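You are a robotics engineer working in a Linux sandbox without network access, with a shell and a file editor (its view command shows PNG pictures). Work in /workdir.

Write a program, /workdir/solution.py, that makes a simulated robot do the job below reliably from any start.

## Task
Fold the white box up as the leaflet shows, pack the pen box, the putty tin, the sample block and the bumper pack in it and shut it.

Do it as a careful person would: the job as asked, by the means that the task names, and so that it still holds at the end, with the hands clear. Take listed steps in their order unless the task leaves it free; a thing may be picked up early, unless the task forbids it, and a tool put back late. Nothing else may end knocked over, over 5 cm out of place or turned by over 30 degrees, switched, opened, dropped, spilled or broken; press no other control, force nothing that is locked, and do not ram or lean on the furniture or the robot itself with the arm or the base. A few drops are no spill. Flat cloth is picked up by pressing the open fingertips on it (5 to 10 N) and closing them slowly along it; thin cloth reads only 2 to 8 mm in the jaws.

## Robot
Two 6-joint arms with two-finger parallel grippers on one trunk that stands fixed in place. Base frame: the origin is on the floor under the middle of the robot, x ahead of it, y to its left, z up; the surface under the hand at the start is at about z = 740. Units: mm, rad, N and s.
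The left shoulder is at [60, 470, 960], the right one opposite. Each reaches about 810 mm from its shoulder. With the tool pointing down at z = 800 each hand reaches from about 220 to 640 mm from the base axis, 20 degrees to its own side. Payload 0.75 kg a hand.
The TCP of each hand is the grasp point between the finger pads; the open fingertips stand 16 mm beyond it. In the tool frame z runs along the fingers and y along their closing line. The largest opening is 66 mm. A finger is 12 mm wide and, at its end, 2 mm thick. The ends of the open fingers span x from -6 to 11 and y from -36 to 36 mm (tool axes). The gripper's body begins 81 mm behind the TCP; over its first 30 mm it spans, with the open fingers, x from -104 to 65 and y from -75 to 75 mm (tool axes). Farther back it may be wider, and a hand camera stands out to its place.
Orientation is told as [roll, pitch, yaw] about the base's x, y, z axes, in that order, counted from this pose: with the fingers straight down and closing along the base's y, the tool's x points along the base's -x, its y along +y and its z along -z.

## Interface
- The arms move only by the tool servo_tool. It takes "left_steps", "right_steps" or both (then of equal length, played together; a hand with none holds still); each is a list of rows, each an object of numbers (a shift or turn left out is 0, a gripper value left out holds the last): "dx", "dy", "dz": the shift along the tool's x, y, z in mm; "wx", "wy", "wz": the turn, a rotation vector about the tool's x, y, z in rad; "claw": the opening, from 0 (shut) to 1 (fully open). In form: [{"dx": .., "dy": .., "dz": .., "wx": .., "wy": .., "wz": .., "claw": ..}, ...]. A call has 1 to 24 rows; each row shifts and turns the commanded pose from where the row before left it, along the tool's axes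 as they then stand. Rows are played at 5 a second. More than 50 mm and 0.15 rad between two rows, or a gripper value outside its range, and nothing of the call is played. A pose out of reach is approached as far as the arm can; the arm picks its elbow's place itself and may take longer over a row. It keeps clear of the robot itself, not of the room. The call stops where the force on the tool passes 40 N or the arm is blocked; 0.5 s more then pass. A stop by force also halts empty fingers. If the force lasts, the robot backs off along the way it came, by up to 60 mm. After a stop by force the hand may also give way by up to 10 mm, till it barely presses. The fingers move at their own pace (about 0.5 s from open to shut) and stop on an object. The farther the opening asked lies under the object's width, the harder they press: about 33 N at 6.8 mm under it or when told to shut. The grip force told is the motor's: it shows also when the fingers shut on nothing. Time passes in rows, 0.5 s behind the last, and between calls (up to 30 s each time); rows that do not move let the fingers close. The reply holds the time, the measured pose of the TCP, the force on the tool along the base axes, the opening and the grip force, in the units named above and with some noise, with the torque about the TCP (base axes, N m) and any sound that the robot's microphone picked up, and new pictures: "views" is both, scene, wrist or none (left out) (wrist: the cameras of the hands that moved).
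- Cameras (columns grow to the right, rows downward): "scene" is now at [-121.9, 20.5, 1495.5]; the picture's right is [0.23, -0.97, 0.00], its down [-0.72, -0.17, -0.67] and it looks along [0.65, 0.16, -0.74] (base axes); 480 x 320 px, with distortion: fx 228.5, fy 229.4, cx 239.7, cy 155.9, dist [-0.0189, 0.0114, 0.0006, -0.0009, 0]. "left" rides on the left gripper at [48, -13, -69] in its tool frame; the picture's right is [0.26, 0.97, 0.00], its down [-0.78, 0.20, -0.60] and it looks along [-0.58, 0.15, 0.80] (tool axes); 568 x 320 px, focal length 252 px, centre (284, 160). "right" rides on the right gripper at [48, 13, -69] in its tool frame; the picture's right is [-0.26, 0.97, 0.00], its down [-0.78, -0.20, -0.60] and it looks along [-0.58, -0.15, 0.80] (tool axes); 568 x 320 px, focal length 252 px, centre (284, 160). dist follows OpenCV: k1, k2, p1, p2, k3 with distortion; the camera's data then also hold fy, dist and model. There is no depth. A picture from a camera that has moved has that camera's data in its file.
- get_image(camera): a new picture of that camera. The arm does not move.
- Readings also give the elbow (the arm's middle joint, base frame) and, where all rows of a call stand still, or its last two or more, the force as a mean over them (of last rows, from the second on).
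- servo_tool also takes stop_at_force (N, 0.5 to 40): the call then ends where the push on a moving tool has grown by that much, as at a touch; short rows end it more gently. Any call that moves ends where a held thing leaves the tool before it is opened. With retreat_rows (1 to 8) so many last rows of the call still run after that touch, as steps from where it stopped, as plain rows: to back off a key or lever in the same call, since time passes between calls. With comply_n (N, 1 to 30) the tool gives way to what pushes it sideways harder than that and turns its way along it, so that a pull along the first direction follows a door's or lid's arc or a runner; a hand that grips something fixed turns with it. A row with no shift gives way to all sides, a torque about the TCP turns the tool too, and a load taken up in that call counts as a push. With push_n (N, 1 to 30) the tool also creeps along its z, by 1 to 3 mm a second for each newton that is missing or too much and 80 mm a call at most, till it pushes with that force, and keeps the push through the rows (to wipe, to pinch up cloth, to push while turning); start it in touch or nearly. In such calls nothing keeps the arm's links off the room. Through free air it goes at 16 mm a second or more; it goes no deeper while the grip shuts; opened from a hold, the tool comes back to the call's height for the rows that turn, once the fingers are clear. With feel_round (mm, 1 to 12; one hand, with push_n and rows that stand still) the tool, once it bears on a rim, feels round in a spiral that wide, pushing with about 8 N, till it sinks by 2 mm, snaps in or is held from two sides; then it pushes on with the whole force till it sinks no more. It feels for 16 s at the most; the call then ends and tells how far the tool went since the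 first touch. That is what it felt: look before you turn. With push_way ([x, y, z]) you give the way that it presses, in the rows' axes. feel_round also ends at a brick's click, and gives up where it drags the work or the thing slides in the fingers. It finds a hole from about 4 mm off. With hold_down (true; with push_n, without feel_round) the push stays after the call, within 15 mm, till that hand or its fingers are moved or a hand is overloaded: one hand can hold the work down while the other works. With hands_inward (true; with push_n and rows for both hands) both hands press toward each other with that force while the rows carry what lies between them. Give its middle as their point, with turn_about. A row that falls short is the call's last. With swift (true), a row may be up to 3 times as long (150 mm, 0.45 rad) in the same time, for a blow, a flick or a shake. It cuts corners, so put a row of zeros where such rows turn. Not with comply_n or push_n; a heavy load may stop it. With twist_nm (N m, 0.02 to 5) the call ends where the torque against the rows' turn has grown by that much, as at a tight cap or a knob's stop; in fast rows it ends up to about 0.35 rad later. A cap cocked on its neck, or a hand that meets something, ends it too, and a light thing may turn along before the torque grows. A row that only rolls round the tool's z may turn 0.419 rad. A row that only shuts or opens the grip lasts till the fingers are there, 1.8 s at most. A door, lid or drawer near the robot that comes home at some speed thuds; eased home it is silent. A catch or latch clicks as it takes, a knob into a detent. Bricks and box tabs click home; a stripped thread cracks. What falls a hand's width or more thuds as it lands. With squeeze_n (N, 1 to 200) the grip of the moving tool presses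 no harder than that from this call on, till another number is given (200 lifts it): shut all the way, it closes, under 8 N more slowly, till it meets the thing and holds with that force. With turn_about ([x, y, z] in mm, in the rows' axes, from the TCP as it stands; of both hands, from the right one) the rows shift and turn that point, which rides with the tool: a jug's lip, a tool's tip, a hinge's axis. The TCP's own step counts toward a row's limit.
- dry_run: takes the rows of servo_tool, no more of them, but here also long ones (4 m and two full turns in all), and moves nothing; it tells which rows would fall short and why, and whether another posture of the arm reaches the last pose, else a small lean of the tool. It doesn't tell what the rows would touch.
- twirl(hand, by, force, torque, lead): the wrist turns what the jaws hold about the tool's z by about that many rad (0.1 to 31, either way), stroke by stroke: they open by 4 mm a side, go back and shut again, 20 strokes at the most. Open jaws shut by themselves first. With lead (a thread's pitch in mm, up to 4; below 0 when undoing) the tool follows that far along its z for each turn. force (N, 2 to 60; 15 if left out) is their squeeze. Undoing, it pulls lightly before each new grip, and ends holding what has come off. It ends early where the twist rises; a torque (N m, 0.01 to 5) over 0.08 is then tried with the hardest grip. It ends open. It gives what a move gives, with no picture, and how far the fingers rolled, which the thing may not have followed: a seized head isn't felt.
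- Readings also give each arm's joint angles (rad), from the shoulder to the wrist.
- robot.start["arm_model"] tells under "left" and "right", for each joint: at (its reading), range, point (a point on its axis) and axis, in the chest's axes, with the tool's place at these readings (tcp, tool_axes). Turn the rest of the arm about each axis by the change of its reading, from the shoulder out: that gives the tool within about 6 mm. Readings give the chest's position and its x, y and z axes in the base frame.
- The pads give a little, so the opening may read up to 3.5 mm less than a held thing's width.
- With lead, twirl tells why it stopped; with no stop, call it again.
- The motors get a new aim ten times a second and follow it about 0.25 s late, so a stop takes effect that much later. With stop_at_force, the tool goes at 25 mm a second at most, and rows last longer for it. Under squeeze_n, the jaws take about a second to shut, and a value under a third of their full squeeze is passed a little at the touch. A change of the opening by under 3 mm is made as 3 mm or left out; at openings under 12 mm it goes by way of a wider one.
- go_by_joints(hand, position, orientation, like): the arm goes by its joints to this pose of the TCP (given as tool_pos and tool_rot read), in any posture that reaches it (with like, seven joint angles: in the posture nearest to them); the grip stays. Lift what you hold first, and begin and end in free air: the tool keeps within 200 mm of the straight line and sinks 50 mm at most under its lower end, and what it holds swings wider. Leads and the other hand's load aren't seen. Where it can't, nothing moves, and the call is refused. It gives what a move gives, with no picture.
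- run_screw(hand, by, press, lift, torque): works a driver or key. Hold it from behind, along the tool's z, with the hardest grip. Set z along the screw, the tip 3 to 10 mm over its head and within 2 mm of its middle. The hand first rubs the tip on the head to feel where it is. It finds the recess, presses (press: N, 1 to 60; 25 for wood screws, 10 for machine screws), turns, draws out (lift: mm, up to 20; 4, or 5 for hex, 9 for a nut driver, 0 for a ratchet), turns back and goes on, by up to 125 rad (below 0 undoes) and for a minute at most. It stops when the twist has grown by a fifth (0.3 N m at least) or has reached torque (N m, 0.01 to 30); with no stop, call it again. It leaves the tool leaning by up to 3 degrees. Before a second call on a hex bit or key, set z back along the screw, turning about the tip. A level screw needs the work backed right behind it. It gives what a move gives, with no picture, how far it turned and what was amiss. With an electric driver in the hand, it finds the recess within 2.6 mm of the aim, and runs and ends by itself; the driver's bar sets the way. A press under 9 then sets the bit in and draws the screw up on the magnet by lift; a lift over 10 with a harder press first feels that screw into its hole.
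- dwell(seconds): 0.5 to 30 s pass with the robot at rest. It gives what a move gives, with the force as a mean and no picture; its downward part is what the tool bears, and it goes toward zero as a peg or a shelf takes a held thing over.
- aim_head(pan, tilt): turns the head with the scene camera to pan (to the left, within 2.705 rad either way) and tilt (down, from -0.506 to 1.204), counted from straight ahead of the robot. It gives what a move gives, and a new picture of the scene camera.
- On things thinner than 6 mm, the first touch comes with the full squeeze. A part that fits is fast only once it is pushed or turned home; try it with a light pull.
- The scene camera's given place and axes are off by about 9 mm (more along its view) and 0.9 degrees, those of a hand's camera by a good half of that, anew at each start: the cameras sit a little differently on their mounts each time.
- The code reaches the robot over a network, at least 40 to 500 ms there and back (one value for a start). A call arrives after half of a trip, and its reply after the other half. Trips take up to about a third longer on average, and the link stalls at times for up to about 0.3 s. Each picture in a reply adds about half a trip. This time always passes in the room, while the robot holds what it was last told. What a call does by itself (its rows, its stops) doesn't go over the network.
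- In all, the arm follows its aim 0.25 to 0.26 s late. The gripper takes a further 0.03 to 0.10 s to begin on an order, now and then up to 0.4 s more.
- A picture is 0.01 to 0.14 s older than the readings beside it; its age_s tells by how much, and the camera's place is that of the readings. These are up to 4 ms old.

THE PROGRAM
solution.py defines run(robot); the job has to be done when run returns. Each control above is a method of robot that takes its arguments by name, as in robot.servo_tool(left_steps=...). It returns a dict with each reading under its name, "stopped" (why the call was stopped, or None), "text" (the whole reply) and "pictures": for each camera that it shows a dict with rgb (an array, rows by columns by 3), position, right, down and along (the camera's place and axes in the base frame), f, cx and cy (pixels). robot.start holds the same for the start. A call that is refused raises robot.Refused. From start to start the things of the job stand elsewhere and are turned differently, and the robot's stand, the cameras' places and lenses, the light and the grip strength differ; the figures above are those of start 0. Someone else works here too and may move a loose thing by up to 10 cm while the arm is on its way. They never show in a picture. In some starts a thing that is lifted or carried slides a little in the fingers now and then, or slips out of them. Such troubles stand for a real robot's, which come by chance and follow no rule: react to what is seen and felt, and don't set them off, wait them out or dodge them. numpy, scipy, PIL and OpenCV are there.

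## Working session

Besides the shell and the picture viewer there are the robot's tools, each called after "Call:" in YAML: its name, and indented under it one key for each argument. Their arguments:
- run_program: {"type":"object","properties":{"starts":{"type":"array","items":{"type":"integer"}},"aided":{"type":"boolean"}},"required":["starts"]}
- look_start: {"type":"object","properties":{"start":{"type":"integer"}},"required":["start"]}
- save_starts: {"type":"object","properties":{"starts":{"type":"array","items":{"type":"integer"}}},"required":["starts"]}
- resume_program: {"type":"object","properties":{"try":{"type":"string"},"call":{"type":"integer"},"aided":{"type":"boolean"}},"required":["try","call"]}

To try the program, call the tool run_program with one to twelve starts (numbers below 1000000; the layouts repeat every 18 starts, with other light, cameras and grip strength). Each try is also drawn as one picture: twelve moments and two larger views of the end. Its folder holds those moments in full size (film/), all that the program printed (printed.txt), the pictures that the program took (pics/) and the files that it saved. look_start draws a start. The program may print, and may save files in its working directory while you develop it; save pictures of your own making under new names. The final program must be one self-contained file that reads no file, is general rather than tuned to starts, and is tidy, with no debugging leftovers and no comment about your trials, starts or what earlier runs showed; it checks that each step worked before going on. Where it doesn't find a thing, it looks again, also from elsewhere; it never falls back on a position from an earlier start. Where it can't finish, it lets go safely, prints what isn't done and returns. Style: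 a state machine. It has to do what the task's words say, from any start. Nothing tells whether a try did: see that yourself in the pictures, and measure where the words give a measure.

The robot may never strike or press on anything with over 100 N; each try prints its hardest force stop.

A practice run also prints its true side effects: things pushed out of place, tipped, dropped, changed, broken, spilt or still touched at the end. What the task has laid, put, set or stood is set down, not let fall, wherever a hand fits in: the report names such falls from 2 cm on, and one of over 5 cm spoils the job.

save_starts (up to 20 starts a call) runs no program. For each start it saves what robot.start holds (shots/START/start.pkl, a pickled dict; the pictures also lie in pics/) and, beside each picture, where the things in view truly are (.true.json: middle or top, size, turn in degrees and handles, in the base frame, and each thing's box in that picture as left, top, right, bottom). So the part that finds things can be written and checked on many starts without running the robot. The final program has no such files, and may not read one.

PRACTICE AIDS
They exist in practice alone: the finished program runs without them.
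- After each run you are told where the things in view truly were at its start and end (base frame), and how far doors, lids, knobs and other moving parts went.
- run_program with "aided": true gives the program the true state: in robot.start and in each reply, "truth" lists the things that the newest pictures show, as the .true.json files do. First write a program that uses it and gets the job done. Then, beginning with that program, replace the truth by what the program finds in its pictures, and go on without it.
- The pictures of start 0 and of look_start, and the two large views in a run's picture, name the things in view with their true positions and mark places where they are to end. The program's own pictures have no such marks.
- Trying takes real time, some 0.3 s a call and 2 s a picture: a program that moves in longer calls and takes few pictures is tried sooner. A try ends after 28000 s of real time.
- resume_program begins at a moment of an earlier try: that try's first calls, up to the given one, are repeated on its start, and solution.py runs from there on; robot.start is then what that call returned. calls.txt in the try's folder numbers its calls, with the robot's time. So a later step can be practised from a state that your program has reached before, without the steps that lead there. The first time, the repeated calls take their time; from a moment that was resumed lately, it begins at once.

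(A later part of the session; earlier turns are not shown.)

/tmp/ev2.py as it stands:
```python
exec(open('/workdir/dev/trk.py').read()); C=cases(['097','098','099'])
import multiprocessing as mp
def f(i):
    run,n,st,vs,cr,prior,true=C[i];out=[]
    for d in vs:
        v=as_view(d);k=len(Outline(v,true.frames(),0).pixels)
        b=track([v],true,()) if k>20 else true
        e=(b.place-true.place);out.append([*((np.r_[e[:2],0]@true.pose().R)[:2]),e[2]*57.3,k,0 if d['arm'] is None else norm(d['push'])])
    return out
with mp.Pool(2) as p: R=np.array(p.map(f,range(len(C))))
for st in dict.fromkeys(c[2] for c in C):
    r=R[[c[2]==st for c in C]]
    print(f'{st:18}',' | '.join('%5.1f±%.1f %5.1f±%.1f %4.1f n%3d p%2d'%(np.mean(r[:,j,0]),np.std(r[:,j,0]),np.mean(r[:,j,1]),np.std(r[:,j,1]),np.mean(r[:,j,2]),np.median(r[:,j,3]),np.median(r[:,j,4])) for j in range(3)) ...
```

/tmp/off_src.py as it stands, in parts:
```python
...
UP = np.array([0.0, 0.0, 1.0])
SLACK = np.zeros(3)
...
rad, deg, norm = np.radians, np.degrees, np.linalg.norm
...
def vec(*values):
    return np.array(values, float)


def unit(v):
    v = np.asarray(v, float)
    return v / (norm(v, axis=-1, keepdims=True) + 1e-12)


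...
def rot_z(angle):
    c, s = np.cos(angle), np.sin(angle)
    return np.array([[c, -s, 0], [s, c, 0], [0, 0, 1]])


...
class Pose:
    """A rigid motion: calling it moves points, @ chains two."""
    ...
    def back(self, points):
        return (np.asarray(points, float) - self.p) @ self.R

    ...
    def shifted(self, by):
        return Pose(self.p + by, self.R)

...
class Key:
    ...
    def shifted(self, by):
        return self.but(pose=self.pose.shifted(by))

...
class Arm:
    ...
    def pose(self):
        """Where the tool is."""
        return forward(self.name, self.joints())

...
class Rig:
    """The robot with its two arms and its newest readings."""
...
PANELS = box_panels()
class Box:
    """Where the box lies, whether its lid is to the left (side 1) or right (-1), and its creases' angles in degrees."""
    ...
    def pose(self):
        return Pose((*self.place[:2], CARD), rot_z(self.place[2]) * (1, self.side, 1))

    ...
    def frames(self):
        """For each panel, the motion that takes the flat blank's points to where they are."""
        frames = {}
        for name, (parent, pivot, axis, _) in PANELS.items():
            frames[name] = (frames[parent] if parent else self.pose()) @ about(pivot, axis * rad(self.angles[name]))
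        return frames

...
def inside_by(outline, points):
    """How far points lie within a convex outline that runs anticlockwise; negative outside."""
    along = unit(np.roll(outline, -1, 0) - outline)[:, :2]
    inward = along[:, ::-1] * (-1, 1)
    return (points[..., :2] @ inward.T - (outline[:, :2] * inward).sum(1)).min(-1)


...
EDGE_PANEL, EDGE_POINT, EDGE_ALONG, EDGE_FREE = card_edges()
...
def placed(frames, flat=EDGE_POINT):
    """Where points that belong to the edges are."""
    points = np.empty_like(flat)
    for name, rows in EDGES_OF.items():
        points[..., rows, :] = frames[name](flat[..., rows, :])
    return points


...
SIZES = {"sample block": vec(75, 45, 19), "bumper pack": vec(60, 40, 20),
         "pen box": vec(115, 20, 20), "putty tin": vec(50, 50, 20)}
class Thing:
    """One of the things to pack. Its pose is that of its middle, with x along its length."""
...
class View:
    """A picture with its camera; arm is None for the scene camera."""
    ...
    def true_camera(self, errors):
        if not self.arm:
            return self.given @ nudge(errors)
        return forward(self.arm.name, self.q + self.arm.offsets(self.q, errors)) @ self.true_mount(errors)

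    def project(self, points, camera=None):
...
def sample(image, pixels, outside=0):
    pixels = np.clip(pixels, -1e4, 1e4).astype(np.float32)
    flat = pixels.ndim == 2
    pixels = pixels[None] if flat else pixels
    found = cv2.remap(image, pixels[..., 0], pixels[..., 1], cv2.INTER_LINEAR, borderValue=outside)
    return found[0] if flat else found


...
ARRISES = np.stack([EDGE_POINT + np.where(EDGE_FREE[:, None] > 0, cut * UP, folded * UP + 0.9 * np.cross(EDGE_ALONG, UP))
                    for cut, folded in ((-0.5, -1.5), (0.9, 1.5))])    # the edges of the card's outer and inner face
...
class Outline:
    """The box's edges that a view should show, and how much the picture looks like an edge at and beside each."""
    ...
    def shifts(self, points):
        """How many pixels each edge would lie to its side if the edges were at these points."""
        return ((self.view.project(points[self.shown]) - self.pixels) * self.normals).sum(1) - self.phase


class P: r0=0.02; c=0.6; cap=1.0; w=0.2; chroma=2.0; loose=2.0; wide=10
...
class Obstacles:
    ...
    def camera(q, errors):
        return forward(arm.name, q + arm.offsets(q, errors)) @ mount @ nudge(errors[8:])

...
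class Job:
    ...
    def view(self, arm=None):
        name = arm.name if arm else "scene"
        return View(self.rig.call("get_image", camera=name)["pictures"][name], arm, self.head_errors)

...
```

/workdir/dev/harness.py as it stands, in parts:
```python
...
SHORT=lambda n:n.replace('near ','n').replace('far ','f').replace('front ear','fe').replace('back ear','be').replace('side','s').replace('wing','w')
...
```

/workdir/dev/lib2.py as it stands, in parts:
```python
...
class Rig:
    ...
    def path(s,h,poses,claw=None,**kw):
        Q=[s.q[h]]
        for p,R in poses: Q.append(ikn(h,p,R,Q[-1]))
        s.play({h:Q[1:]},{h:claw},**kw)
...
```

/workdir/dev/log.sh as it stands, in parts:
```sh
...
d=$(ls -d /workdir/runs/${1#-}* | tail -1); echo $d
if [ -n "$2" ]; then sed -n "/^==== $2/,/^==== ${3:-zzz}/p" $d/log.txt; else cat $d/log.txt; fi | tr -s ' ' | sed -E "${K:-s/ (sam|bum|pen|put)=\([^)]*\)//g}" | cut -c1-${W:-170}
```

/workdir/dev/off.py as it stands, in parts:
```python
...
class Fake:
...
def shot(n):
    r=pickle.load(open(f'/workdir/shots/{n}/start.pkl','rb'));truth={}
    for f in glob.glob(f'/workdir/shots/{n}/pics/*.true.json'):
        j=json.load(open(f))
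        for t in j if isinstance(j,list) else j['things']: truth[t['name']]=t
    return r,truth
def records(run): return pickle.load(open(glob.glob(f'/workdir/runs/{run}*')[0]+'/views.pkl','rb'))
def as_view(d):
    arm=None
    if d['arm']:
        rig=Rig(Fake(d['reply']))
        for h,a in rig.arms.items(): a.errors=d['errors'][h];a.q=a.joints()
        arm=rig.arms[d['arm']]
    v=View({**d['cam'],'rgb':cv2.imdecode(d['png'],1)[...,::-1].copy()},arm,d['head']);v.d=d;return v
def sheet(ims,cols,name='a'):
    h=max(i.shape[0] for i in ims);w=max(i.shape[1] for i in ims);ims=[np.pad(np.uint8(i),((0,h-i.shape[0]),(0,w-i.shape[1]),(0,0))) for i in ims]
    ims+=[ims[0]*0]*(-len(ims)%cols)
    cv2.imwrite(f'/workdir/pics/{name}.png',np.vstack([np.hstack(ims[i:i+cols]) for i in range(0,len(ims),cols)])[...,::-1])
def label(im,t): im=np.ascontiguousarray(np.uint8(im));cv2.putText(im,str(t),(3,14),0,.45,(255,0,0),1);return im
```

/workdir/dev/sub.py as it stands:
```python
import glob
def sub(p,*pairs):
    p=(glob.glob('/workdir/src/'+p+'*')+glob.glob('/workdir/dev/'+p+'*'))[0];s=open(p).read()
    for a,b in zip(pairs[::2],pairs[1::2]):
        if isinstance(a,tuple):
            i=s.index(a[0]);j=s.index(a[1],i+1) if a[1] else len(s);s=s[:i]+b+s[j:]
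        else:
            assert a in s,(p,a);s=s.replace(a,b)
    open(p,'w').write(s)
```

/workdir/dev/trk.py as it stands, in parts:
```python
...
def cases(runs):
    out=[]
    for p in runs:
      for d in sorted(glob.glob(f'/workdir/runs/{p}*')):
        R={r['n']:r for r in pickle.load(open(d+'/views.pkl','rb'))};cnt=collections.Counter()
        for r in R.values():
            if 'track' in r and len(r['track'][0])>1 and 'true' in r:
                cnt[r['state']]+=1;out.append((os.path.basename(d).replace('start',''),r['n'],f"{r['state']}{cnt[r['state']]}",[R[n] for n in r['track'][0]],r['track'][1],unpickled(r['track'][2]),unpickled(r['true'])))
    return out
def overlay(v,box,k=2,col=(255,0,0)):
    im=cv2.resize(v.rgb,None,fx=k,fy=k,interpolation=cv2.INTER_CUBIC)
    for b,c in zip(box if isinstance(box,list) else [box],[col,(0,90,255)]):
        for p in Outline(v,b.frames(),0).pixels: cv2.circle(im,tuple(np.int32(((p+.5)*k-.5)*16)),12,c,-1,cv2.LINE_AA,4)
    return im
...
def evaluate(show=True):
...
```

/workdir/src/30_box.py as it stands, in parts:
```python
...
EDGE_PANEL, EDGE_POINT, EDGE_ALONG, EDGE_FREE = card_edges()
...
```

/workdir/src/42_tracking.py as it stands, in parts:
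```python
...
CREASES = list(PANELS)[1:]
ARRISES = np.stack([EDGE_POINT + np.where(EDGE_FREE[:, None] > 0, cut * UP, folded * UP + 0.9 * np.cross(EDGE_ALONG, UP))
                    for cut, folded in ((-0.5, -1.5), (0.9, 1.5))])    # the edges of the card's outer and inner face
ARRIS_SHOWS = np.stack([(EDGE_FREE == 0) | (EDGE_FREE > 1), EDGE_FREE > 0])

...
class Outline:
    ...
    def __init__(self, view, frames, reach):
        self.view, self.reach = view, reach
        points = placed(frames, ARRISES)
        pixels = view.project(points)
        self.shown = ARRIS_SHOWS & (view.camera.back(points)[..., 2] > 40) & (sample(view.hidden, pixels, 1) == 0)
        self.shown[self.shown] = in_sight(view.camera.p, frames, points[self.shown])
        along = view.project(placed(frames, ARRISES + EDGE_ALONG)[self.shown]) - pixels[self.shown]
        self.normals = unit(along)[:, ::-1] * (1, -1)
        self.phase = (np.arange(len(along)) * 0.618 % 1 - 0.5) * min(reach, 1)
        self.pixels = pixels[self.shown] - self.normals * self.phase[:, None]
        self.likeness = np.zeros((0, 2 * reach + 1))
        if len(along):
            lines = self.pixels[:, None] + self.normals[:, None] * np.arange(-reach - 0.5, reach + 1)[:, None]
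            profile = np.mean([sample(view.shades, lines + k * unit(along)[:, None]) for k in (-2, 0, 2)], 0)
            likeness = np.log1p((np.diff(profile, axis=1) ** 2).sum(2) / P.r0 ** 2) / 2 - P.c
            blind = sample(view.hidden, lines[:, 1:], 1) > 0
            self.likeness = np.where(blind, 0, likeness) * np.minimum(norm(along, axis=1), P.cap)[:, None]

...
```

```bash
cd /workdir/dev; cat > /tmp/ev4.py <<'E'
exec(open('/workdir/dev/trk.py').read()); C=cases(['097','098','099'])
for sts in (['raise_near_side1'],['crease_rim3','roll_front1'],['lock_front2','fold_back_ears1','fold_back_ears2'],['pack1','fold_wings3']):
  for scene in (1,0):
    acc=collections.defaultdict(lambda:0);G=np.arange(-5,5.1,.5)
    for run,n,st,vs,cr,prior,true in C:
        if st not in sts: continue
        for d in vs:
            if (d['arm'] is None)!=scene or (not scene and norm(d['push'])>3): continue
            v=as_view(d);o=Outline(v,true.frames(),12)
            if not len(o.pixels): continue
            s=o.shifts(placed(true.frames(),ARRISES)+true.pose().R[:,1]);F,I=np.nonzero(o.shown)
            for k in range(len(s)):
                a=EDGE_ALONG[I[k]];key=(SHORT(EDGE_PANEL[I[k]]),round(deg(np.arctan2(-a[0],a[1]))/45)*45,'cr' if EDGE_FREE[I[k]]==0 else 'cut','oi'[F[k]])
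                acc[key]=acc[key]+np.interp(G*s[k]+12+o.phase[k],np.arange(25),o.likeness[k])
    print(sts,'scene' if scene else 'hand','all',G[sum(acc.values()).argmax()])
    print('   ','; '.join('%s %d %s %s: %.1f (%d)'%(*k,G[v.argmax()],np.ptp(v)) for k,v in sorted(acc.items(),key=lambda kv:-np.ptp(kv[1]))[:13]))
E
OMP_NUM_THREADS=1 python3 /tmp/ev4.py
```

```text
['raise_near_side1'] scene all 0.5
    inner -90 cut i: 0.0 (20); flap 90 cut i: 0.5 (20); nw 90 cut i: 1.0 (11); inner -90 cut o: 0.0 (10); nbe 90 cut i: 1.0 (10); nw -135 cut o: 2.5 (8); nfe -90 cut i: 0.5 (7); base -90 cr o: 1.0 (7); nw -135 cut i: 1.0 (6); fbe 90 cut i: 0.5 (5); back 90 cr o: -4.5 (4); nw 90 cut o: 1.5 (4); rim -90 cr o: -1.5 (4)
['raise_near_side1'] hand all 0.0
    inner -90 cut i: -0.5 (130); inner -90 cut o: -1.0 (76); nbe 90 cut o: 1.5 (52); nbe 90 cut i: 2.0 (52); nw -135 cut i: 2.0 (51); nw -135 cut o: 3.0 (51); nfe -90 cut o: 0.0 (38); nfe -90 cut i: -1.5 (37); nbe 135 cut i: -0.5 (32); nbe 135 cut o: -2.0 (28); nfe -135 cut i: -0.5 (25); front 90 cr o: 5.0 (24); nfe -135 cut o: 1.0 (22)
['crease_rim3', 'roll_front1'] scene all 2.5
    inner -90 cut o: 2.5 (159); inner -90 cut i: 1.5 (133); inner -180 cut o: 4.5 (28); nw 90 cut i: 1.0 (25); inner -180 cut i: 3.0 (25); nfe -180 cut o: 5.0 (24); ffe -90 cut o: 3.0 (21); nfe -180 cut i: 5.0 (19); ffe -90 cut i: 2.0 (18); ffe -45 cut o: 4.0 (17); ffe -45 cut i: 3.0 (14); nw -135 cut o: 2.5 (12); nfe -135 cut o: 5.0 (12)
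['crease_rim3', 'roll_front1'] hand all 2.0
    inner -90 cut o: 3.0 (852); inner -90 cut i: 1.5 (846); nfe 0 cut i: 0.0 (238); ffe -90 cut o: 2.5 (155); ffe -90 cut i: 1.0 (153); nfe -135 cut o: 4.0 (137); nfe -135 cut i: 2.5 (122); nfe -180 cut o: 4.0 (114); ffe -45 cut o: 3.5 (111); ffe -45 cut i: 2.0 (107); nfe -180 cut i: 2.5 (104); ffe 0 cut o: 3.5 (103); ffe 0 cut i: 2.0 (100)
['lock_front2', 'fold_back_ears1', 'fold_back_ears2'] scene all 1.5
    front -90 cr o: 1.5 (47); rim 90 cr o: 1.0 (43); rim -90 cr o: -5.0 (35); inner 90 cr o: -5.0 (35); nw 90 cut i: 1.5 (33); front -180 cut i: 4.5 (25); nw -135 cut o: 2.0 (17); nfe 90 cr o: 2.5 (16); ns -90 cr o: 2.0 (14); nw -135 cut i: 1.0 (13); nbe 135 cut o: 3.5 (9); nbe -90 cr o: -0.5 (9); ns 90 cr o: 1.5 (8)
['lock_front2', 'fold_back_ears1', 'fold_back_ears2'] hand all 2.0
    rim 90 cr o: 2.5 (326); front -90 cr o: 2.5 (310); rim -90 cr o: -5.0 (258); inner 90 cr o: -5.0 (234); fbe 45 cut i: 3.0 (92); fbe 90 cut o: 0.0 (82); fbe 90 cut i: 0.0 (81); nbe 180 cut i: 5.0 (70); nbe 180 cut o: 3.5 (68); nbe 135 cut o: 2.5 (53); fbe 0 cut i: 3.0 (51); fbe 45 cut o: 1.5 (50); nbe 135 cut i: 2.0 (48)
['pack1', 'fold_wings3'] scene all 1.0
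    front -90 cr o: 2.0 (43); rim 90 cr o: 1.5 (40); flap 90 cut o: -4.0 (27); rim -90 cr o: -5.0 (24); nw 0 cr o: -5.0 (23); inner 90 cr o: -5.0 (23); flap 90 cut i: -3.0 (22); lid -180 cr o: -5.0 (21); nw 180 cut o: -5.0 (13); flap 180 cut o: -5.0 (12); nw 180 cut i: -5.0 (10); front -180 cut i: 4.5 (10); ns 90 cr o: 1.5 (10)
['pack1', 'fold_wings3'] hand all 1.5
    rim 90 cr o: 3.0 (148); front -90 cr o: 2.5 (140); flap 90 cut i: 1.0 (86); flap 90 cut o: 0.0 (84); rim -90 cr o: -5.0 (82); inner 90 cr o: -5.0 (78); lid 90 cr o: 1.0 (71); flap -90 cr o: 1.0 (68); nbe 180 cut o: 3.0 (67); nbe 180 cut i: 4.5 (66); fw 0 cut i: -5.0 (60); fw 0 cut o: -4.0 (56); nbe 135 cut i: 2.0 (51)
```

```bash
cd /workdir/dev; cat > /tmp/ev5.py <<'E'
exec(open('/workdir/dev/trk.py').read()); C=cases(['098_start6']);ims=[]
for c in C:
    if c[2] in('crease_rim3','fold_back_ears2'):
        d=[d for d in c[3] if d['arm'] and norm(d['push'])<3][0];ims.append(overlay(as_view(d),c[6],3)[:700,300:1400])
sheet(ims,1)
E
python3 /tmp/ev5.py
```

```text
(no output)
```

View /workdir/pics/a.png

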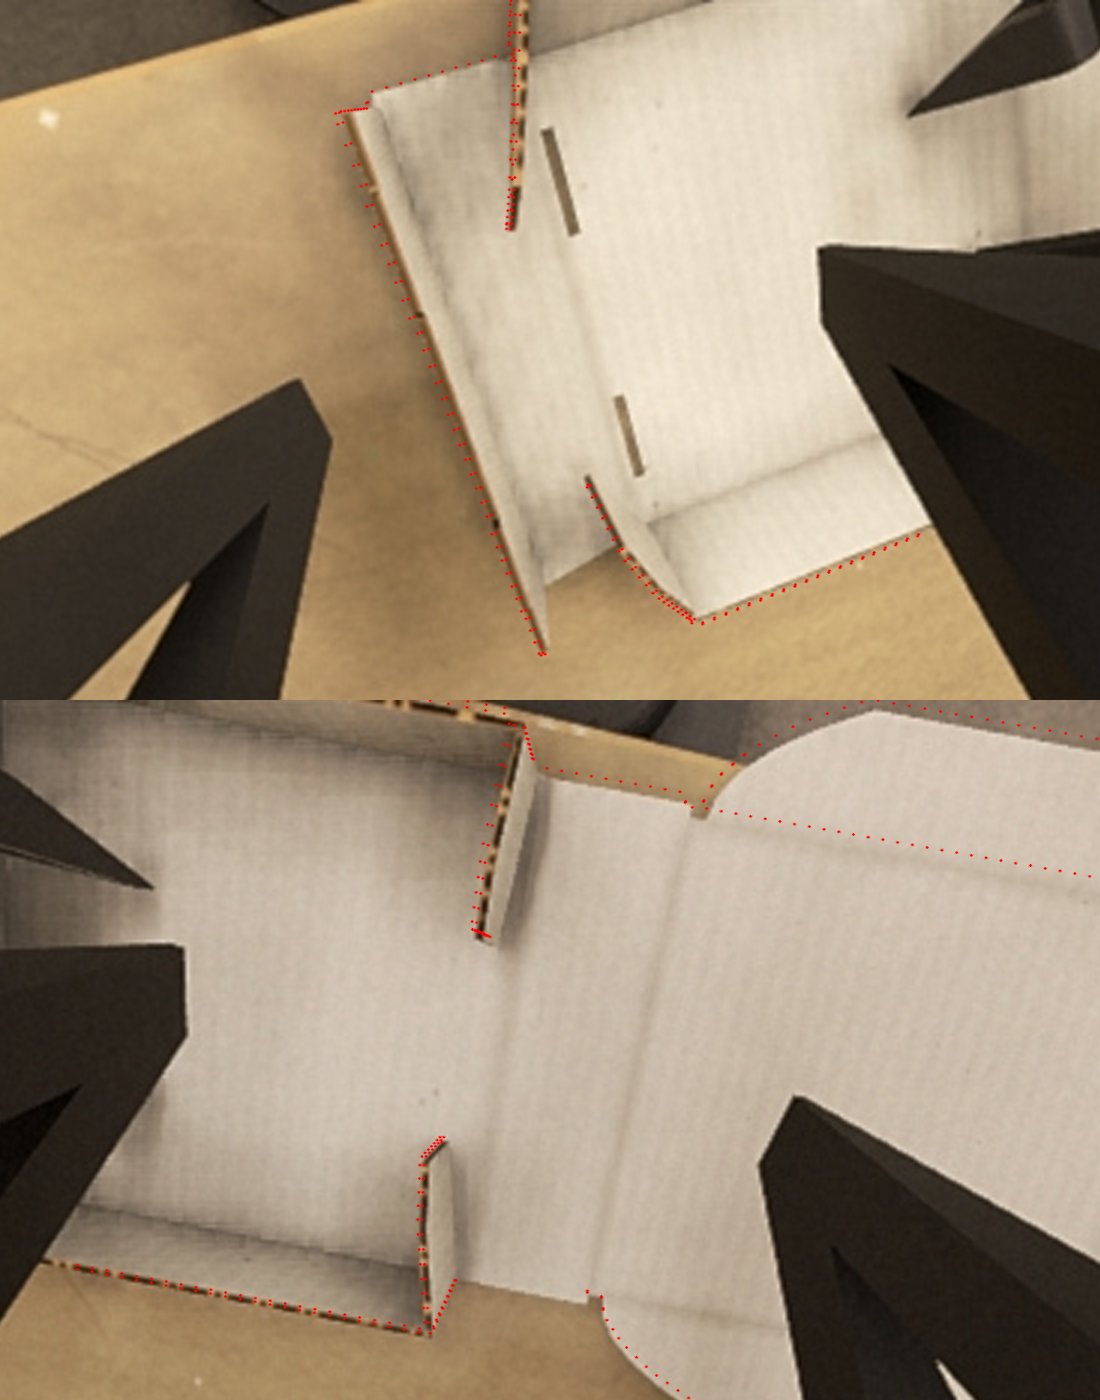

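```bash
cd /workdir/dev; cat > /tmp/ev6.py <<'E'
exec(open('/workdir/dev/trk.py').read()); C=cases(['097','098'])
import re
for run,n,st,vs,cr,prior,true in C:
    if st=='lock_front1':
        L=open(glob.glob('/workdir/runs/'+run.replace('_','_start'))[0]+'/log.txt').read();L=L[L.index('==== roll_front'):L.index('==== lock_front')].split('\n')
        l=[x for x in L if re.search(r' o(7|8|9|10|11|12) g[1-9]',x)][-1];p=vec(*map(float,l.split()[2].split(',')))
        print(run,l[:70],true.pose().back(prior.pose()(p)),prior.pose().back(true.pose().p))
E
python3 /tmp/ev6.py
```

```text
097_12  294 R1 -29,-92,4 e-1,2,2 P0,0,-10 F2,4,5 o8 g22   [-26.  -93.2   4. ] [-2.2  1.   0. ]
097_19  265 L1 -31,-91,3 e-3,3,1 P0,0,-10 F1,4,4 o8 g24   [-30.1 -93.1   3. ] [-0.6  2.   0. ]
097_3  272 R1 -31,-93,4 e-3,2,2 P0,0,-10 F2,4,4 o9 g13  rim=73 inner=107 [-29.  -93.3   4. ] [-1.  0.  0.]
098_2  284 R1 -32,-97,2 e-3,-3,0 P0,0,-10 F-1,2,6 o8 g24  rim=71 inner=109 [-29.2 -94.9   2. ] [-1.1 -2.7  0. ]
098_4  276 R1 -31,-92,3 e-3,3,1 P0,0,-10 F1,5,5 o8 g23  rim=72 [-30.3 -94.    3. ] [0.1 1.7 0. ]
098_6  290 R1 -30,-89,2 e-3,5,0 P0,0,-10 F3,5,6 o8 g23  rim=72 [-30.6 -93.8   2. ] [0.4 4.8 0. ]
```

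```bash
cd /workdir/dev; cp /tmp/src_bak1/30_box.py ../src/; python3 - <<'E'
from sub import sub
sub('42_',('ARRISES = ','ARRIS_SHOWS'),'''ARRISES = np.stack([EDGE_POINT - 1.5 * UP, EDGE_POINT + 1.5 * UP])    # the edges of the card's outer and inner face
DARK_SIDE = np.outer((-1, 1), EDGE_FREE > 0)                          # a cut edge is darker than what lies beside it
''',
'''            likeness = np.log1p((np.diff(profile, axis=1) ** 2).sum(2) / P.r0 ** 2) / 2 - P.c
''','''            steps = np.diff(profile, axis=1)
            right = (steps @ (1, 1 / P.chroma)) * DARK_SIDE[self.shown, None] * np.linalg.det(frames["base"].R) * P.sg <= 0
            likeness = np.log1p(right * (steps ** 2).sum(2) / P.r0 ** 2) / 2 - P.c
''','wide=10','wide=10; sg=1')
E
cat > /tmp/ev.py <<'E'
exec(open('/workdir/dev/trk.py').read()); C=cases(['097','098','099'])
for P.sg in (1,-1): res=evaluate(False)
E
OMP_NUM_THREADS=1 python3 /tmp/ev.py
```

```text
n 153 xy med 3.06 p95 5.26 >3: 77 ang med 2.60 >5: 69 >10: 33 of 291 t 0.67
n 153 xy med 1.84 p95 4.15 >3: 29 ang med 1.19 >5: 9 >10: 7 of 291 t 0.68
```

```bash
cd /workdir/dev; python3 - <<'E'
from sub import sub
sub('42_',' * P.sg <= 0',' >= 0','; sg=1','')
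E
sed -i 's/^for sts in (.*/for sts in (["crease_rim3","roll_front1"],["lock_front2","fold_back_ears1","fold_back_ears2"],["pack1","fold_wings3"]):/' /tmp/ev4.py
OMP_NUM_THREADS=1 python3 /tmp/ev2.py | awk 'NR%2==0' ; OMP_NUM_THREADS=1 python3 /tmp/ev4.py
```

```text
raise_near_side2    -1.2±0.6  -0.3±0.6  0.2 n477 p 0 |  -0.2±0.6   1.0±1.3 -0.2 n 46 p 0 |  -1.2±0.9   0.3±1.1  0.1 n415 p 0
raise_far_side2     -1.3±0.5  -0.5±0.6  0.2 n565 p 0 |  -2.9±2.6   4.2±3.8 -0.0 n128 p28 |  -0.9±2.3   1.3±2.7  0.1 n192 p 0
crease_rim1          1.0±0.6  -0.9±0.5  0.4 n516 p 0 |   4.7±1.8  -1.6±5.6 -0.6 n221 p 0 |   4.3±2.4   2.2±4.9  0.9 n155 p10
crease_rim3         -0.1±1.0   0.7±0.7  0.2 n607 p 0 |  -1.7±2.4   2.8±3.0 -0.2 n166 p26 |  -0.5±1.4   0.0±1.6  0.2 n279 p 0
roll_front2          0.1±0.8   1.3±0.6  0.0 n336 p 0 |   0.3±0.7   1.1±2.0  0.0 n110 p 0 |   0.3±1.3   0.9±1.5 -0.3 n 62 p27
lock_front2          0.1±1.0   0.9±0.9  0.0 n563 p 0 |   0.5±1.6   1.8±1.6 -0.1 n331 p 0 |   0.6±0.8   0.2±2.8  0.0 n250 p 0
fold_back_ears2      0.1±1.0   0.7±0.7 -0.1 n548 p 0 |  -0.3±0.9   1.6±1.4 -0.4 n328 p 0 |   0.9±1.0   3.5±2.8 -0.0 n112 p26
raise_back2          0.1±0.9   1.0±0.6 -0.0 n547 p 0 |   0.1±0.7   2.0±1.2 -0.3 n198 p 0 |   0.5±1.5   3.7±1.8 -0.1 n106 p26
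crease_wings1       -0.1±0.9   0.8±0.6 -0.1 n576 p 0 |   1.1±0.9   0.7±1.6 -0.1 n327 p 0 |   0.4±1.7   1.1±1.3 -0.1 n 94 p26
crease_wings3       -0.2±0.8   0.5±1.0  0.2 n602 p 0 |   0.2±0.9   0.9±1.4 -0.2 n333 p 0 |   0.7±1.1   0.9±1.0 -0.1 n109 p26
fold_wings2         -0.1±0.9   0.6±0.8 -0.3 n646 p 0 |   0.3±0.9   1.7±0.9 -0.2 n319 p 0 |   1.5±1.1   3.4±2.2 -0.0 n157 p26
pack1               -0.5±1.1   0.2±0.4 -0.2 n809 p 0 |   0.0±1.3   1.1±1.1 -0.2 n405 p 0 |   0.0±0.0   0.0±0.0  0.0 n  0 p 0
stand_lid2           0.1±0.9   0.4±0.5  0.2 n838 p 0 |   0.2±0.4   0.1±1.3 -0.4 n115 p 0 |  -0.7±0.8   1.8±0.4 -0.2 n353 p 0
shut_lid2            0.7±1.1   1.4±0.5 -0.0 n496 p 0 |  -2.1±0.7   0.6±1.5 -0.2 n112 p 3 |   1.0±2.2   0.7±0.8 -0.2 n 90 p 0
shut_lid3            1.4±0.0   1.5±0.0  0.2 n519 p 0 |  -2.7±0.0  -0.4±0.0 -0.1 n 73 p 1 |   0.0±0.0  -0.1±0.0 -0.2 n 53 p 0
['crease_rim3', 'roll_front1'] scene all 0.5
    inner -90 cut i: 0.5 (136); flap 90 cut i: 0.5 (64); base -90 cut i: 0.5 (59); nfe -180 cut i: 5.0 (55); base 90 cut i: -3.0 (49); nfe 0 cut i: -5.0 (47); inner -180 cut i: 3.0 (42); ffe -90 cut i: 1.0 (36); nfe -180 cut o: 0.0 (35); inner 0 cut i: 3.5 (29); inner -90 cut o: -2.5 (29); nw 90 cut i: 1.0 (25); ffe -90 cut o: -3.5 (22)
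['crease_rim3', 'roll_front1'] hand all 1.0
    inner -90 cut i: 1.0 (1144); inner -90 cut o: 1.5 (492); base -90 cut i: -0.5 (348); base 90 cut i: 0.0 (328); nfe 0 cut i: -1.5 (210); ffe -90 cut i: 0.5 (183); ffe -90 cut o: 0.5 (132); nfe -180 cut i: 2.5 (121); nfe -135 cut i: 2.0 (118); ffe 0 cut i: 1.5 (111); ffe -45 cut i: 1.5 (107); nfe -90 cut i: 1.5 (106); nfe -90 cut o: 2.0 (89)
['lock_front2', 'fold_back_ears1', 'fold_back_ears2'] scene all 1.0
    flap 90 cut i: 0.5 (88); front -180 cut i: 4.0 (54); front -90 cr o: 1.5 (45); rim 90 cr o: 0.5 (36); inner 90 cr o: -5.0 (35); rim -90 cr o: -5.0 (33); nw 90 cut i: 1.5 (32); inner -90 cut o: -5.0 (18); nbe 180 cut i: -5.0 (16); nbe 180 cut o: 1.0 (16); nfe 90 cr o: 2.5 (15); ns -90 cr o: 1.5 (15); fw 90 cut i: 2.0 (14)
['lock_front2', 'fold_back_ears1', 'fold_back_ears2'] hand all 1.5
    rim 90 cr o: 1.5 (329); inner 90 cr o: -5.0 (242); rim -90 cr o: -4.5 (239); front -90 cr o: 2.5 (144); fw 90 cut i: 1.0 (111); fbe 45 cut i: 1.5 (102); fbe 45 cut o: 2.0 (98); inner -90 cut o: -2.5 (95); nbe 180 cut o: 2.5 (78); inner 0 cut o: 0.0 (77); base -90 cut i: 1.5 (75); fbe 90 cut i: 0.5 (73); ffe 0 cut i: -5.0 (64)
['pack1', 'fold_wings3'] scene all -0.5
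    front -90 cr o: 1.5 (42); flap 90 cut i: -3.5 (35); nw 180 cut i: -5.0 (35); rim 90 cr o: 0.5 (34); rim -90 cr o: -5.0 (25); nbe 180 cut o: 1.0 (23); nbe 180 cut i: -5.0 (23); inner 90 cr o: -5.0 (23); flap 90 cut o: -1.0 (23); front -180 cut i: 4.0 (22); inner -90 cut o: -5.0 (22); nw 0 cr o: -5.0 (19); flap 180 cut i: -4.0 (18)
['pack1', 'fold_wings3'] hand all 1.5
    rim 90 cr o: 2.0 (136); flap 90 cut i: 2.0 (82); rim -90 cr o: -4.5 (81); inner 90 cr o: -5.0 (76); flap -90 cr o: 1.5 (70); flap 90 cut o: 1.0 (68); nbe 180 cut o: 2.5 (66); nbe 180 cut i: 3.0 (59); base -90 cut i: 0.5 (48); fw 0 cut i: -0.5 (47); nbe 135 cut i: 1.0 (41); fw -45 cut i: 1.5 (39); nbe 135 cut o: 1.5 (38)
```

```bash
cd /workdir; cat > src/42_tracking.py <<'E'


# ---------------------------------------------------------------- following the box as it folds

CREASES = list(PANELS)[1:]
ARRISES = np.stack([EDGE_POINT - 1.5 * UP, EDGE_POINT + 1.5 * UP])    # the edges of the card's outer and inner face
ARRIS_SHOWS = np.stack([(EDGE_FREE == 0) | (EDGE_FREE > 1), EDGE_FREE > 0])
DARK_SIDE = np.outer((-1, 1), EDGE_FREE > 0)                          # a cut is darker than what lies beside it


def in_sight(eye, frames, points):
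    """Whether no panel stands between the eye and each point."""
    clear = np.ones(len(points), bool)
    for name, placing in frames.items():
        start, ends = placing.back(eye), placing.back(points)
        face = 1.4 * np.sign(start[2])
        behind = np.flatnonzero(clear & ((ends[:, 2] - face) * (start[2] - face) < 0))
        rays = ends[behind] - start
        clear[behind] = inside_by(PANELS[name][3], start + rays * (face - start[2]) / rays[:, 2:]) < 0.2
    return clear


class Outline:
    """The box's edges that a view should show, and how much the picture looks like an edge at and beside each."""

    def __init__(self, view, frames, off, reach):
        self.view, self.camera = view, view.camera.shifted(off)
        points = placed(frames, ARRISES)
        pixels = view.project(points, self.camera)
        self.shown = ARRIS_SHOWS & (self.camera.back(points)[..., 2] > 40) & (sample(view.hidden, pixels, 1) == 0)
        self.shown[self.shown] = in_sight(self.camera.p, frames, points[self.shown])
        self.pixels = pixels[self.shown]
        along = view.project(placed(frames, ARRISES + EDGE_ALONG)[self.shown], self.camera) - self.pixels
        self.normals = unit(along)[:, ::-1] * (1, -1) * np.linalg.det(frames["base"].R)
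        self.middles = reach + min(reach, 1) * (np.arange(len(along)) * 0.618 % 1 - 0.5)    # spread within a pixel
        self.likeness = np.zeros((0, 2 * reach + 1))
        if len(along):
            across = np.arange(-0.5, 2 * reach + 1) - self.middles[:, None]
            lines = self.pixels[:, None] + self.normals[:, None] * across[..., None]
            steps = np.diff(sum(sample(view.shades, lines + k * unit(along)[:, None]) for k in (-2, 0, 2)) / 3, axis=1)
            fitting = steps @ (1, 0.5) * DARK_SIDE[self.shown, None] >= 0
            likeness = np.log1p(2500 * fitting * (steps ** 2).sum(2)) / 10 - 0.12
            self.likeness = likeness * (sample(view.hidden, lines[:, 1:], 1) == 0)
            self.likeness *= np.minimum(norm(along, axis=1), 1)[:, None]

    def shifts(self, points):
        """How many pixels each edge would lie to its side if the edges were at these points."""
        return ((self.view.project(points[self.shown], self.camera) - self.pixels) * self.normals).sum(1)


def track(views, box, creases):
    """Fit the box to pictures, from where it is thought to be. The creases that are named may be far off.

    The unknowns are its place, its angles, and how far each camera is off. Returns the fit's score and the box."""
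    prior = np.r_[box.place, [box.angles[name] for name in CREASES], np.zeros(3 * len(views))]
    spread = np.r_[5, 5, 0.025, [10 if name in creases else 2 for name in CREASES],
                   np.repeat([view.doubt for view in views], 3)]
    angles, chance = slice(3, 3 + len(CREASES)), np.random.default_rng(0)

    def shaped(x):
        return Box(x[:3], box.side, dict(zip(CREASES, x[angles])))

    def offs(x):
        return x[angles.stop:].reshape(-1, 3)

    def outlines(x, reach):
        frames = shaped(x).frames()
        return [Outline(view, frames, off, reach) for view, off in zip(views, offs(x))]

    def doubt(x):
        return 4 * np.log1p(((x - prior) / spread) ** 2 / 8).sum(-1) + (np.minimum(x[..., angles] + 1, 0) ** 2).sum(-1)

    def score(x):
        return sum(outline.likeness.sum() for outline in outlines(x, 0)) - doubt(x)

    def refine(x, reach):
        """Search along one direction after another, with the edges' shifts taken as linear in the unknowns."""
        seen, axes, strides = outlines(x, reach), np.eye(len(x)), np.linspace(-1, 1, 31)
        likeness, middles = np.vstack([each.likeness for each in seen]), np.hstack([each.middles for each in seen])
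        slopes = []
        for step in axes * spread / 100:
            points = placed(shaped(x + step).frames(), ARRISES)
            slopes.append(100 * np.hstack([each.shifts(points - off) for each, off in zip(seen, offs(step))]))
        slopes, move = np.transpose(slopes), np.zeros(len(x))
        unsure = np.linalg.cholesky(np.linalg.inv(axes + 0.01 * slopes.T @ slopes))
        for way in [*axes, *axes, *unit(chance.normal(size=(70, len(x))) @ unsure.T), *axes]:
            rows = np.flatnonzero(abs(slopes @ way) > 1e-6)
            trials = move + np.outer(strides * abs(strides) * reach / 8, way)
            whole, part = np.divmod(np.clip(trials @ slopes[rows].T + middles[rows], 0, 2 * reach - 0.01), 1)
            scores = likeness[rows, whole.astype(int)] * (1 - part) + likeness[rows, whole.astype(int) + 1] * part
            move = trials[np.argmax(scores.sum(1) - doubt(x + trials * spread))]
        return x + move * spread

    x = refine(prior, 20)
    for i in np.flatnonzero(np.isin(CREASES, creases)) + 3:
        x = max((np.r_[x[:i], angle, x[i + 1:]] for angle in [x[i], *range(0, 125, 3)]), key=score)
    x = refine(refine(x, 10), 4)
    return score(x), shaped(x)
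E
cd dev; python3 - <<'E'
from sub import sub
sub('40_','P.chroma *','2 *','''        self.camera = self.true_camera(arm.errors if arm else head_errors)
''','''        self.camera = self.true_camera(arm.errors if arm else head_errors)
        self.doubt = (4.0 if arm.push.any() else 1.6) if arm else 0.7    # how far that place may be off
''')
sub('trk','Outline(v,b.frames(),0)','Outline(v,b.frames(),SLACK,0)','prior,cr)','prior,cr)[1]')
E
cat > /tmp/ev.py <<'E'
exec(open('/workdir/dev/trk.py').read()); C=cases(['097','098','099']); res=evaluate(); pickle.dump(res,open('/tmp/res.pkl','wb'))
E
OMP_NUM_THREADS=1 python3 /tmp/ev.py
```

```text
raise_near_side1   7 xy rms 1.4 max 2.5 yaw 0.7  
raise_near_side2   7 xy rms 1.7 max 2.1 yaw 0.7  fs*=0/1 ns*=1/2
raise_far_side1    7 xy rms 1.3 max 2.2 yaw 0.8  fs*=-0/-1
raise_far_side2    7 xy rms 1.5 max 2.5 yaw 0.8  fs*=0/2 ns*=1/2
fold_front_ears1   7 xy rms 0.9 max 1.5 yaw 0.9  fs*=0/1 ffe*=1/2 ns*=1/2 nfe*=1/2
crease_rim1        7 xy rms 2.7 max 4.2 yaw 0.6  
crease_rim2        7 xy rms 1.4 max 2.6 yaw 0.6  
crease_rim3        7 xy rms 1.2 max 1.7 yaw 0.6  front*=2/3 rim*=-1/5 inner*=-1/-2 fs*=0/3 ns*=1/4
roll_front1        7 xy rms 1.1 max 1.8 yaw 0.5  
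roll_front2        7 xy rms 1.1 max 1.5 yaw 0.5  ffe=-5/-6
lock_front1        6 xy rms 1.9 max 2.1 yaw 0.6  rim=2/10 inner=-1/-9 fs*=0/2 ns*=1/2
lock_front2        6 xy rms 2.3 max 3.7 yaw 0.7  rim=-2/17 inner=2/-15 fs*=1/2 ns*=1/1
fold_back_ears1    5 xy rms 2.4 max 3.1 yaw 0.7  
fold_back_ears2    5 xy rms 1.9 max 3.1 yaw 0.8  fbe*=-0/-1 nbe*=0/-1
raise_back1        5 xy rms 2.0 max 2.8 yaw 0.7  back*=1/1 lid*=-1/-1 flap*=-1/-2
raise_back2        5 xy rms 2.1 max 2.8 yaw 0.7  back*=2/3 lid*=-2/-3 flap*=-2/-2
raise_back3        5 xy rms 1.7 max 2.5 yaw 0.7  back*=0/1 lid*=-0/-1 flap*=1/2 fw*=1/2 nw*=2/3
crease_wings1      5 xy rms 1.4 max 2.2 yaw 0.7  back*=1/2 lid*=-1/-2 nw*=0/0
crease_wings2      5 xy rms 1.8 max 2.4 yaw 0.4  back*=3/3 lid*=-3/-4 fw*=-2/-3
crease_wings3      5 xy rms 1.3 max 2.4 yaw 0.8  back*=1/2 lid*=-1/3 flap*=-0/-4
fold_wings1        4 xy rms 2.0 max 2.7 yaw 0.5  back*=1/2 lid*=-1/-2 nw*=-1/-1
fold_wings2        3 xy rms 2.1 max 2.7 yaw 0.6  back*=0/-1 lid*=-1/1 fw*=-1/-1
fold_wings3        3 xy rms 2.1 max 2.7 yaw 0.7  back*=2/3 lid*=-3/-22 flap*=-0/-0
pack1              3 xy rms 1.7 max 2.5 yaw 0.6  lid=1/16
stand_lid1         3 xy rms 1.4 max 1.6 yaw 0.4  back*=1/1 lid*=-1/-1 flap*=2/3
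stand_lid2         3 xy rms 1.3 max 1.5 yaw 0.4  back*=0/1 lid*=0/2 flap*=-2/5
shut_lid1          4 xy rms 2.5 max 3.4 yaw 0.5  lid*=1/2 flap*=-1/-1
shut_lid2          4 xy rms 1.8 max 2.2 yaw 0.7  lid*=1/-2 flap*=-1/12 fbe=1/12 nbe=1/7
inspect1           3 xy rms 2.3 max 2.8 yaw 0.7  back=6/41 lid*=39/40 flap*=75/111 fbe=6/11 nbe=7/11
shut_lid3          1 xy rms 1.4 max 1.4 yaw 0.1  lid*=-1/-1 flap*=1/1 fbe=11/11 nbe=6/6
n 153 xy med 1.48 p95 2.77 >3: 6 ang med 1.00 >5: 8 >10: 7 of 291 t 0.79
```

```bash
cd /workdir; ls shots | tr '\n' ' '; cat > /tmp/th1.py <<'E'
exec(open('/workdir/dev/off.py').read())
ims=[];k=0
for d in sorted(glob.glob('/workdir/runs/09[2-9]*')):
    if not os.path.exists(d+'/views.pkl'): continue
    R=pickle.load(open(d+'/views.pkl','rb'));print(os.path.basename(d),[sum(t in r for r in R) for t in('find','thing','check')],end='; ')
for r in records('098_start6'):
    if 'thing' in r or 'check' in r: ims.append(label(as_view(r).rgb,(r['n'],r.get('thing'),r.get('check'))))
sheet([cv2.resize(i,None,fx=.75,fy=.75,interpolation=cv2.INTER_AREA) for i in ims[-12:]],3)
E
python3 /tmp/th1.py
```

```text
0 1 10 11 12 13 14 15 16 17 2 3 4 5 6 7 8 9 092_start1 [5, 3, 3]; 092_start3 [3, 2, 2]; 092_start5 [4, 2, 2]; 093_start3 [0, 0, 0]; 094_start0 [3, 2, 2]; 094_start1 [4, 2, 2]; 094_start3 [3, 1, 1]; 094_start5 [4, 2, 2]; 095_start3 [0, 0, 0]; 096_start3 [0, 0, 0]; 097_start10 [2, 1, 0]; 097_start12 [6, 11, 7]; 097_start19 [4, 2, 2]; 097_start3 [5, 10, 6]; 098_start19 [4, 2, 2]; 098_start2 [4, 2, 2]; 098_start4 [4, 2, 2]; 098_start6 [5, 10, 6]; 099_start6 [0, 0, 0]; 
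```

View /workdir/pics/a.png

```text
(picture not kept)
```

```bash
cd /workdir; cat > dev/thg.py <<'E'
exec(open('/workdir/dev/off.py').read())
def tthing(t): return Thing(t['name'],Pose(t['centre'],rot_z(rad(t['yaw']))))
def allrecs(pat='09[2-9]'):
    out=[]
    for d in sorted(glob.glob(f'/workdir/runs/{pat}*')):
        if os.path.exists(d+'/views.pkl'): out+=[{**r,'run':os.path.basename(d).replace('start','')} for r in pickle.load(open(d+'/views.pkl','rb')) if any(t in r for t in('find','thing','check'))]
    return out
def shotview(n,cam='scene'):
    r,truth=shot(n);rig=Rig(Fake(r));return View(r['pictures'][cam],rig.arms.get(cam),np.zeros(6)),truth
E
cat > /tmp/th2.py <<'E'
exec(open('/workdir/dev/thg.py').read())
np.set_printoptions(precision=2)
S=collections.defaultdict(list)
def ch(c): l=np.log(c+8.);return np.stack([l[...,0]-l[...,1],l[...,2]-l[...,1],l[...,1]],-1)
def add(v,truth,names):
    im=ch(v.rgb.astype(np.float32))
    for n in names:
        if n not in truth: continue
        t=tthing(truth[n]);g=np.random.default_rng(0).uniform(-.33,.33,(200,3))*t.size;g[:,2]=t.size[2]/2
        a=rad(np.arange(0,360,4));ring=t.pose(np.c_[90*np.cos(a),90*np.sin(a),0*a-10])
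        c=np.median(sample(im,v.project(t.pose(g))),0);w=np.median(sample(im,v.project(ring))[sample(v.hidden,v.project(ring),1)==0],0)
        inbox=truth[n]['centre'][2]>751.5
        S[n,bool(v.arm),inbox].append(np.r_[c,w,c-w])
for r in allrecs():
    if 'thing' in r: add(as_view(r),r['truth'],[r['thing']])
    if 'find' in r and r['state']=='clear_table': add(as_view(r),r['truth'],[n for n in SIZES if n in r['fresh']])
for k in sorted(S):
    a=np.array(S[k]);print(k,len(a));print('   ',np.percentile(a,5,0));print('   ',np.percentile(a,95,0))
ims=[label(as_view(r).rgb,r['run']) for r in allrecs('09[478]') if 'find' in r and r['state']=='survey']
sheet(ims[:12],3)
E
python3 /tmp/th2.py
```

```text
('bumper pack', False, False) 42
    [ 0.26 -0.85  4.88  0.11 -0.34  4.83  0.15 -0.52 -0.03]
    [ 0.4  -0.52  5.14  0.2  -0.22  5.13  0.21 -0.3   0.06]
('bumper pack', True, False) 12
    [ 0.26 -1.02  4.71  0.07 -0.36  4.76  0.18 -0.66 -0.1 ]
    [ 0.52 -0.43  5.04  0.19 -0.2   5.07  0.34 -0.17  0.02]
('bumper pack', True, True) 3
    [ 0.38 -0.84  4.51 -0.04 -0.19  4.79  0.34 -0.65 -0.33]
    [ 0.52 -0.58  4.94  0.11 -0.08  5.    0.45 -0.49 -0.06]
('pen box', False, False) 42
    [-0.04 -0.18  4.72  0.09 -0.34  4.91 -0.16  0.15 -0.24]
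    [ 0.07 -0.03  4.99  0.17 -0.21  5.18 -0.08  0.28 -0.14]
('pen box', True, False) 10
    [-0.05 -0.07  4.46  0.07 -0.36  4.91 -0.2   0.25 -0.52]
    [ 0.03  0.01  5.04  0.21 -0.25  5.21 -0.12  0.31 -0.  ]
('pen box', True, True) 3
    [ 0.01 -0.07  4.44  0.06 -0.17  4.88 -0.06  0.07 -0.53]
    [ 0.05 -0.06  5.2   0.1  -0.13  5.03 -0.05  0.1   0.31]
('putty tin', False, False) 42
    [ 0.18 -0.78  4.92  0.09 -0.33  4.93  0.1  -0.47 -0.06]
    [ 0.29 -0.62  5.16  0.16 -0.2   5.17  0.14 -0.41  0.  ]
('putty tin', True, False) 9
    [ 0.16 -0.86  4.92  0.1  -0.33  4.89  0.05 -0.54 -0.08]
    [ 0.35 -0.51  5.18  0.2  -0.26  5.1   0.18 -0.19  0.18]
('putty tin', True, True) 3
    [ 0.33 -0.88  4.89  0.06 -0.19  4.8   0.22 -0.69  0.04]
    [ 0.35 -0.84  5.01  0.12 -0.15  4.97  0.28 -0.67  0.14]
('sample block', False, False) 42
    [-0.03 -0.36  4.91  0.11 -0.34  4.83 -0.18 -0.03  0.02]
    [ 0.03 -0.17  5.25  0.18 -0.24  5.13 -0.12  0.09  0.2 ]
('sample block', True, False) 11
    [-0.16 -0.4   4.87  0.04 -0.37  4.8  -0.2  -0.05  0.05]
    [-0.   -0.08  5.17  0.19 -0.21  5.02 -0.12  0.13  0.19]
('sample block', True, True) 3
    [-0.13 -0.42  4.67 -0.03 -0.19  4.84 -0.1  -0.24 -0.27]
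    [ 0.01 -0.22  5.02  0.09 -0.07  5.12 -0.08 -0.15  0.1 ]
```

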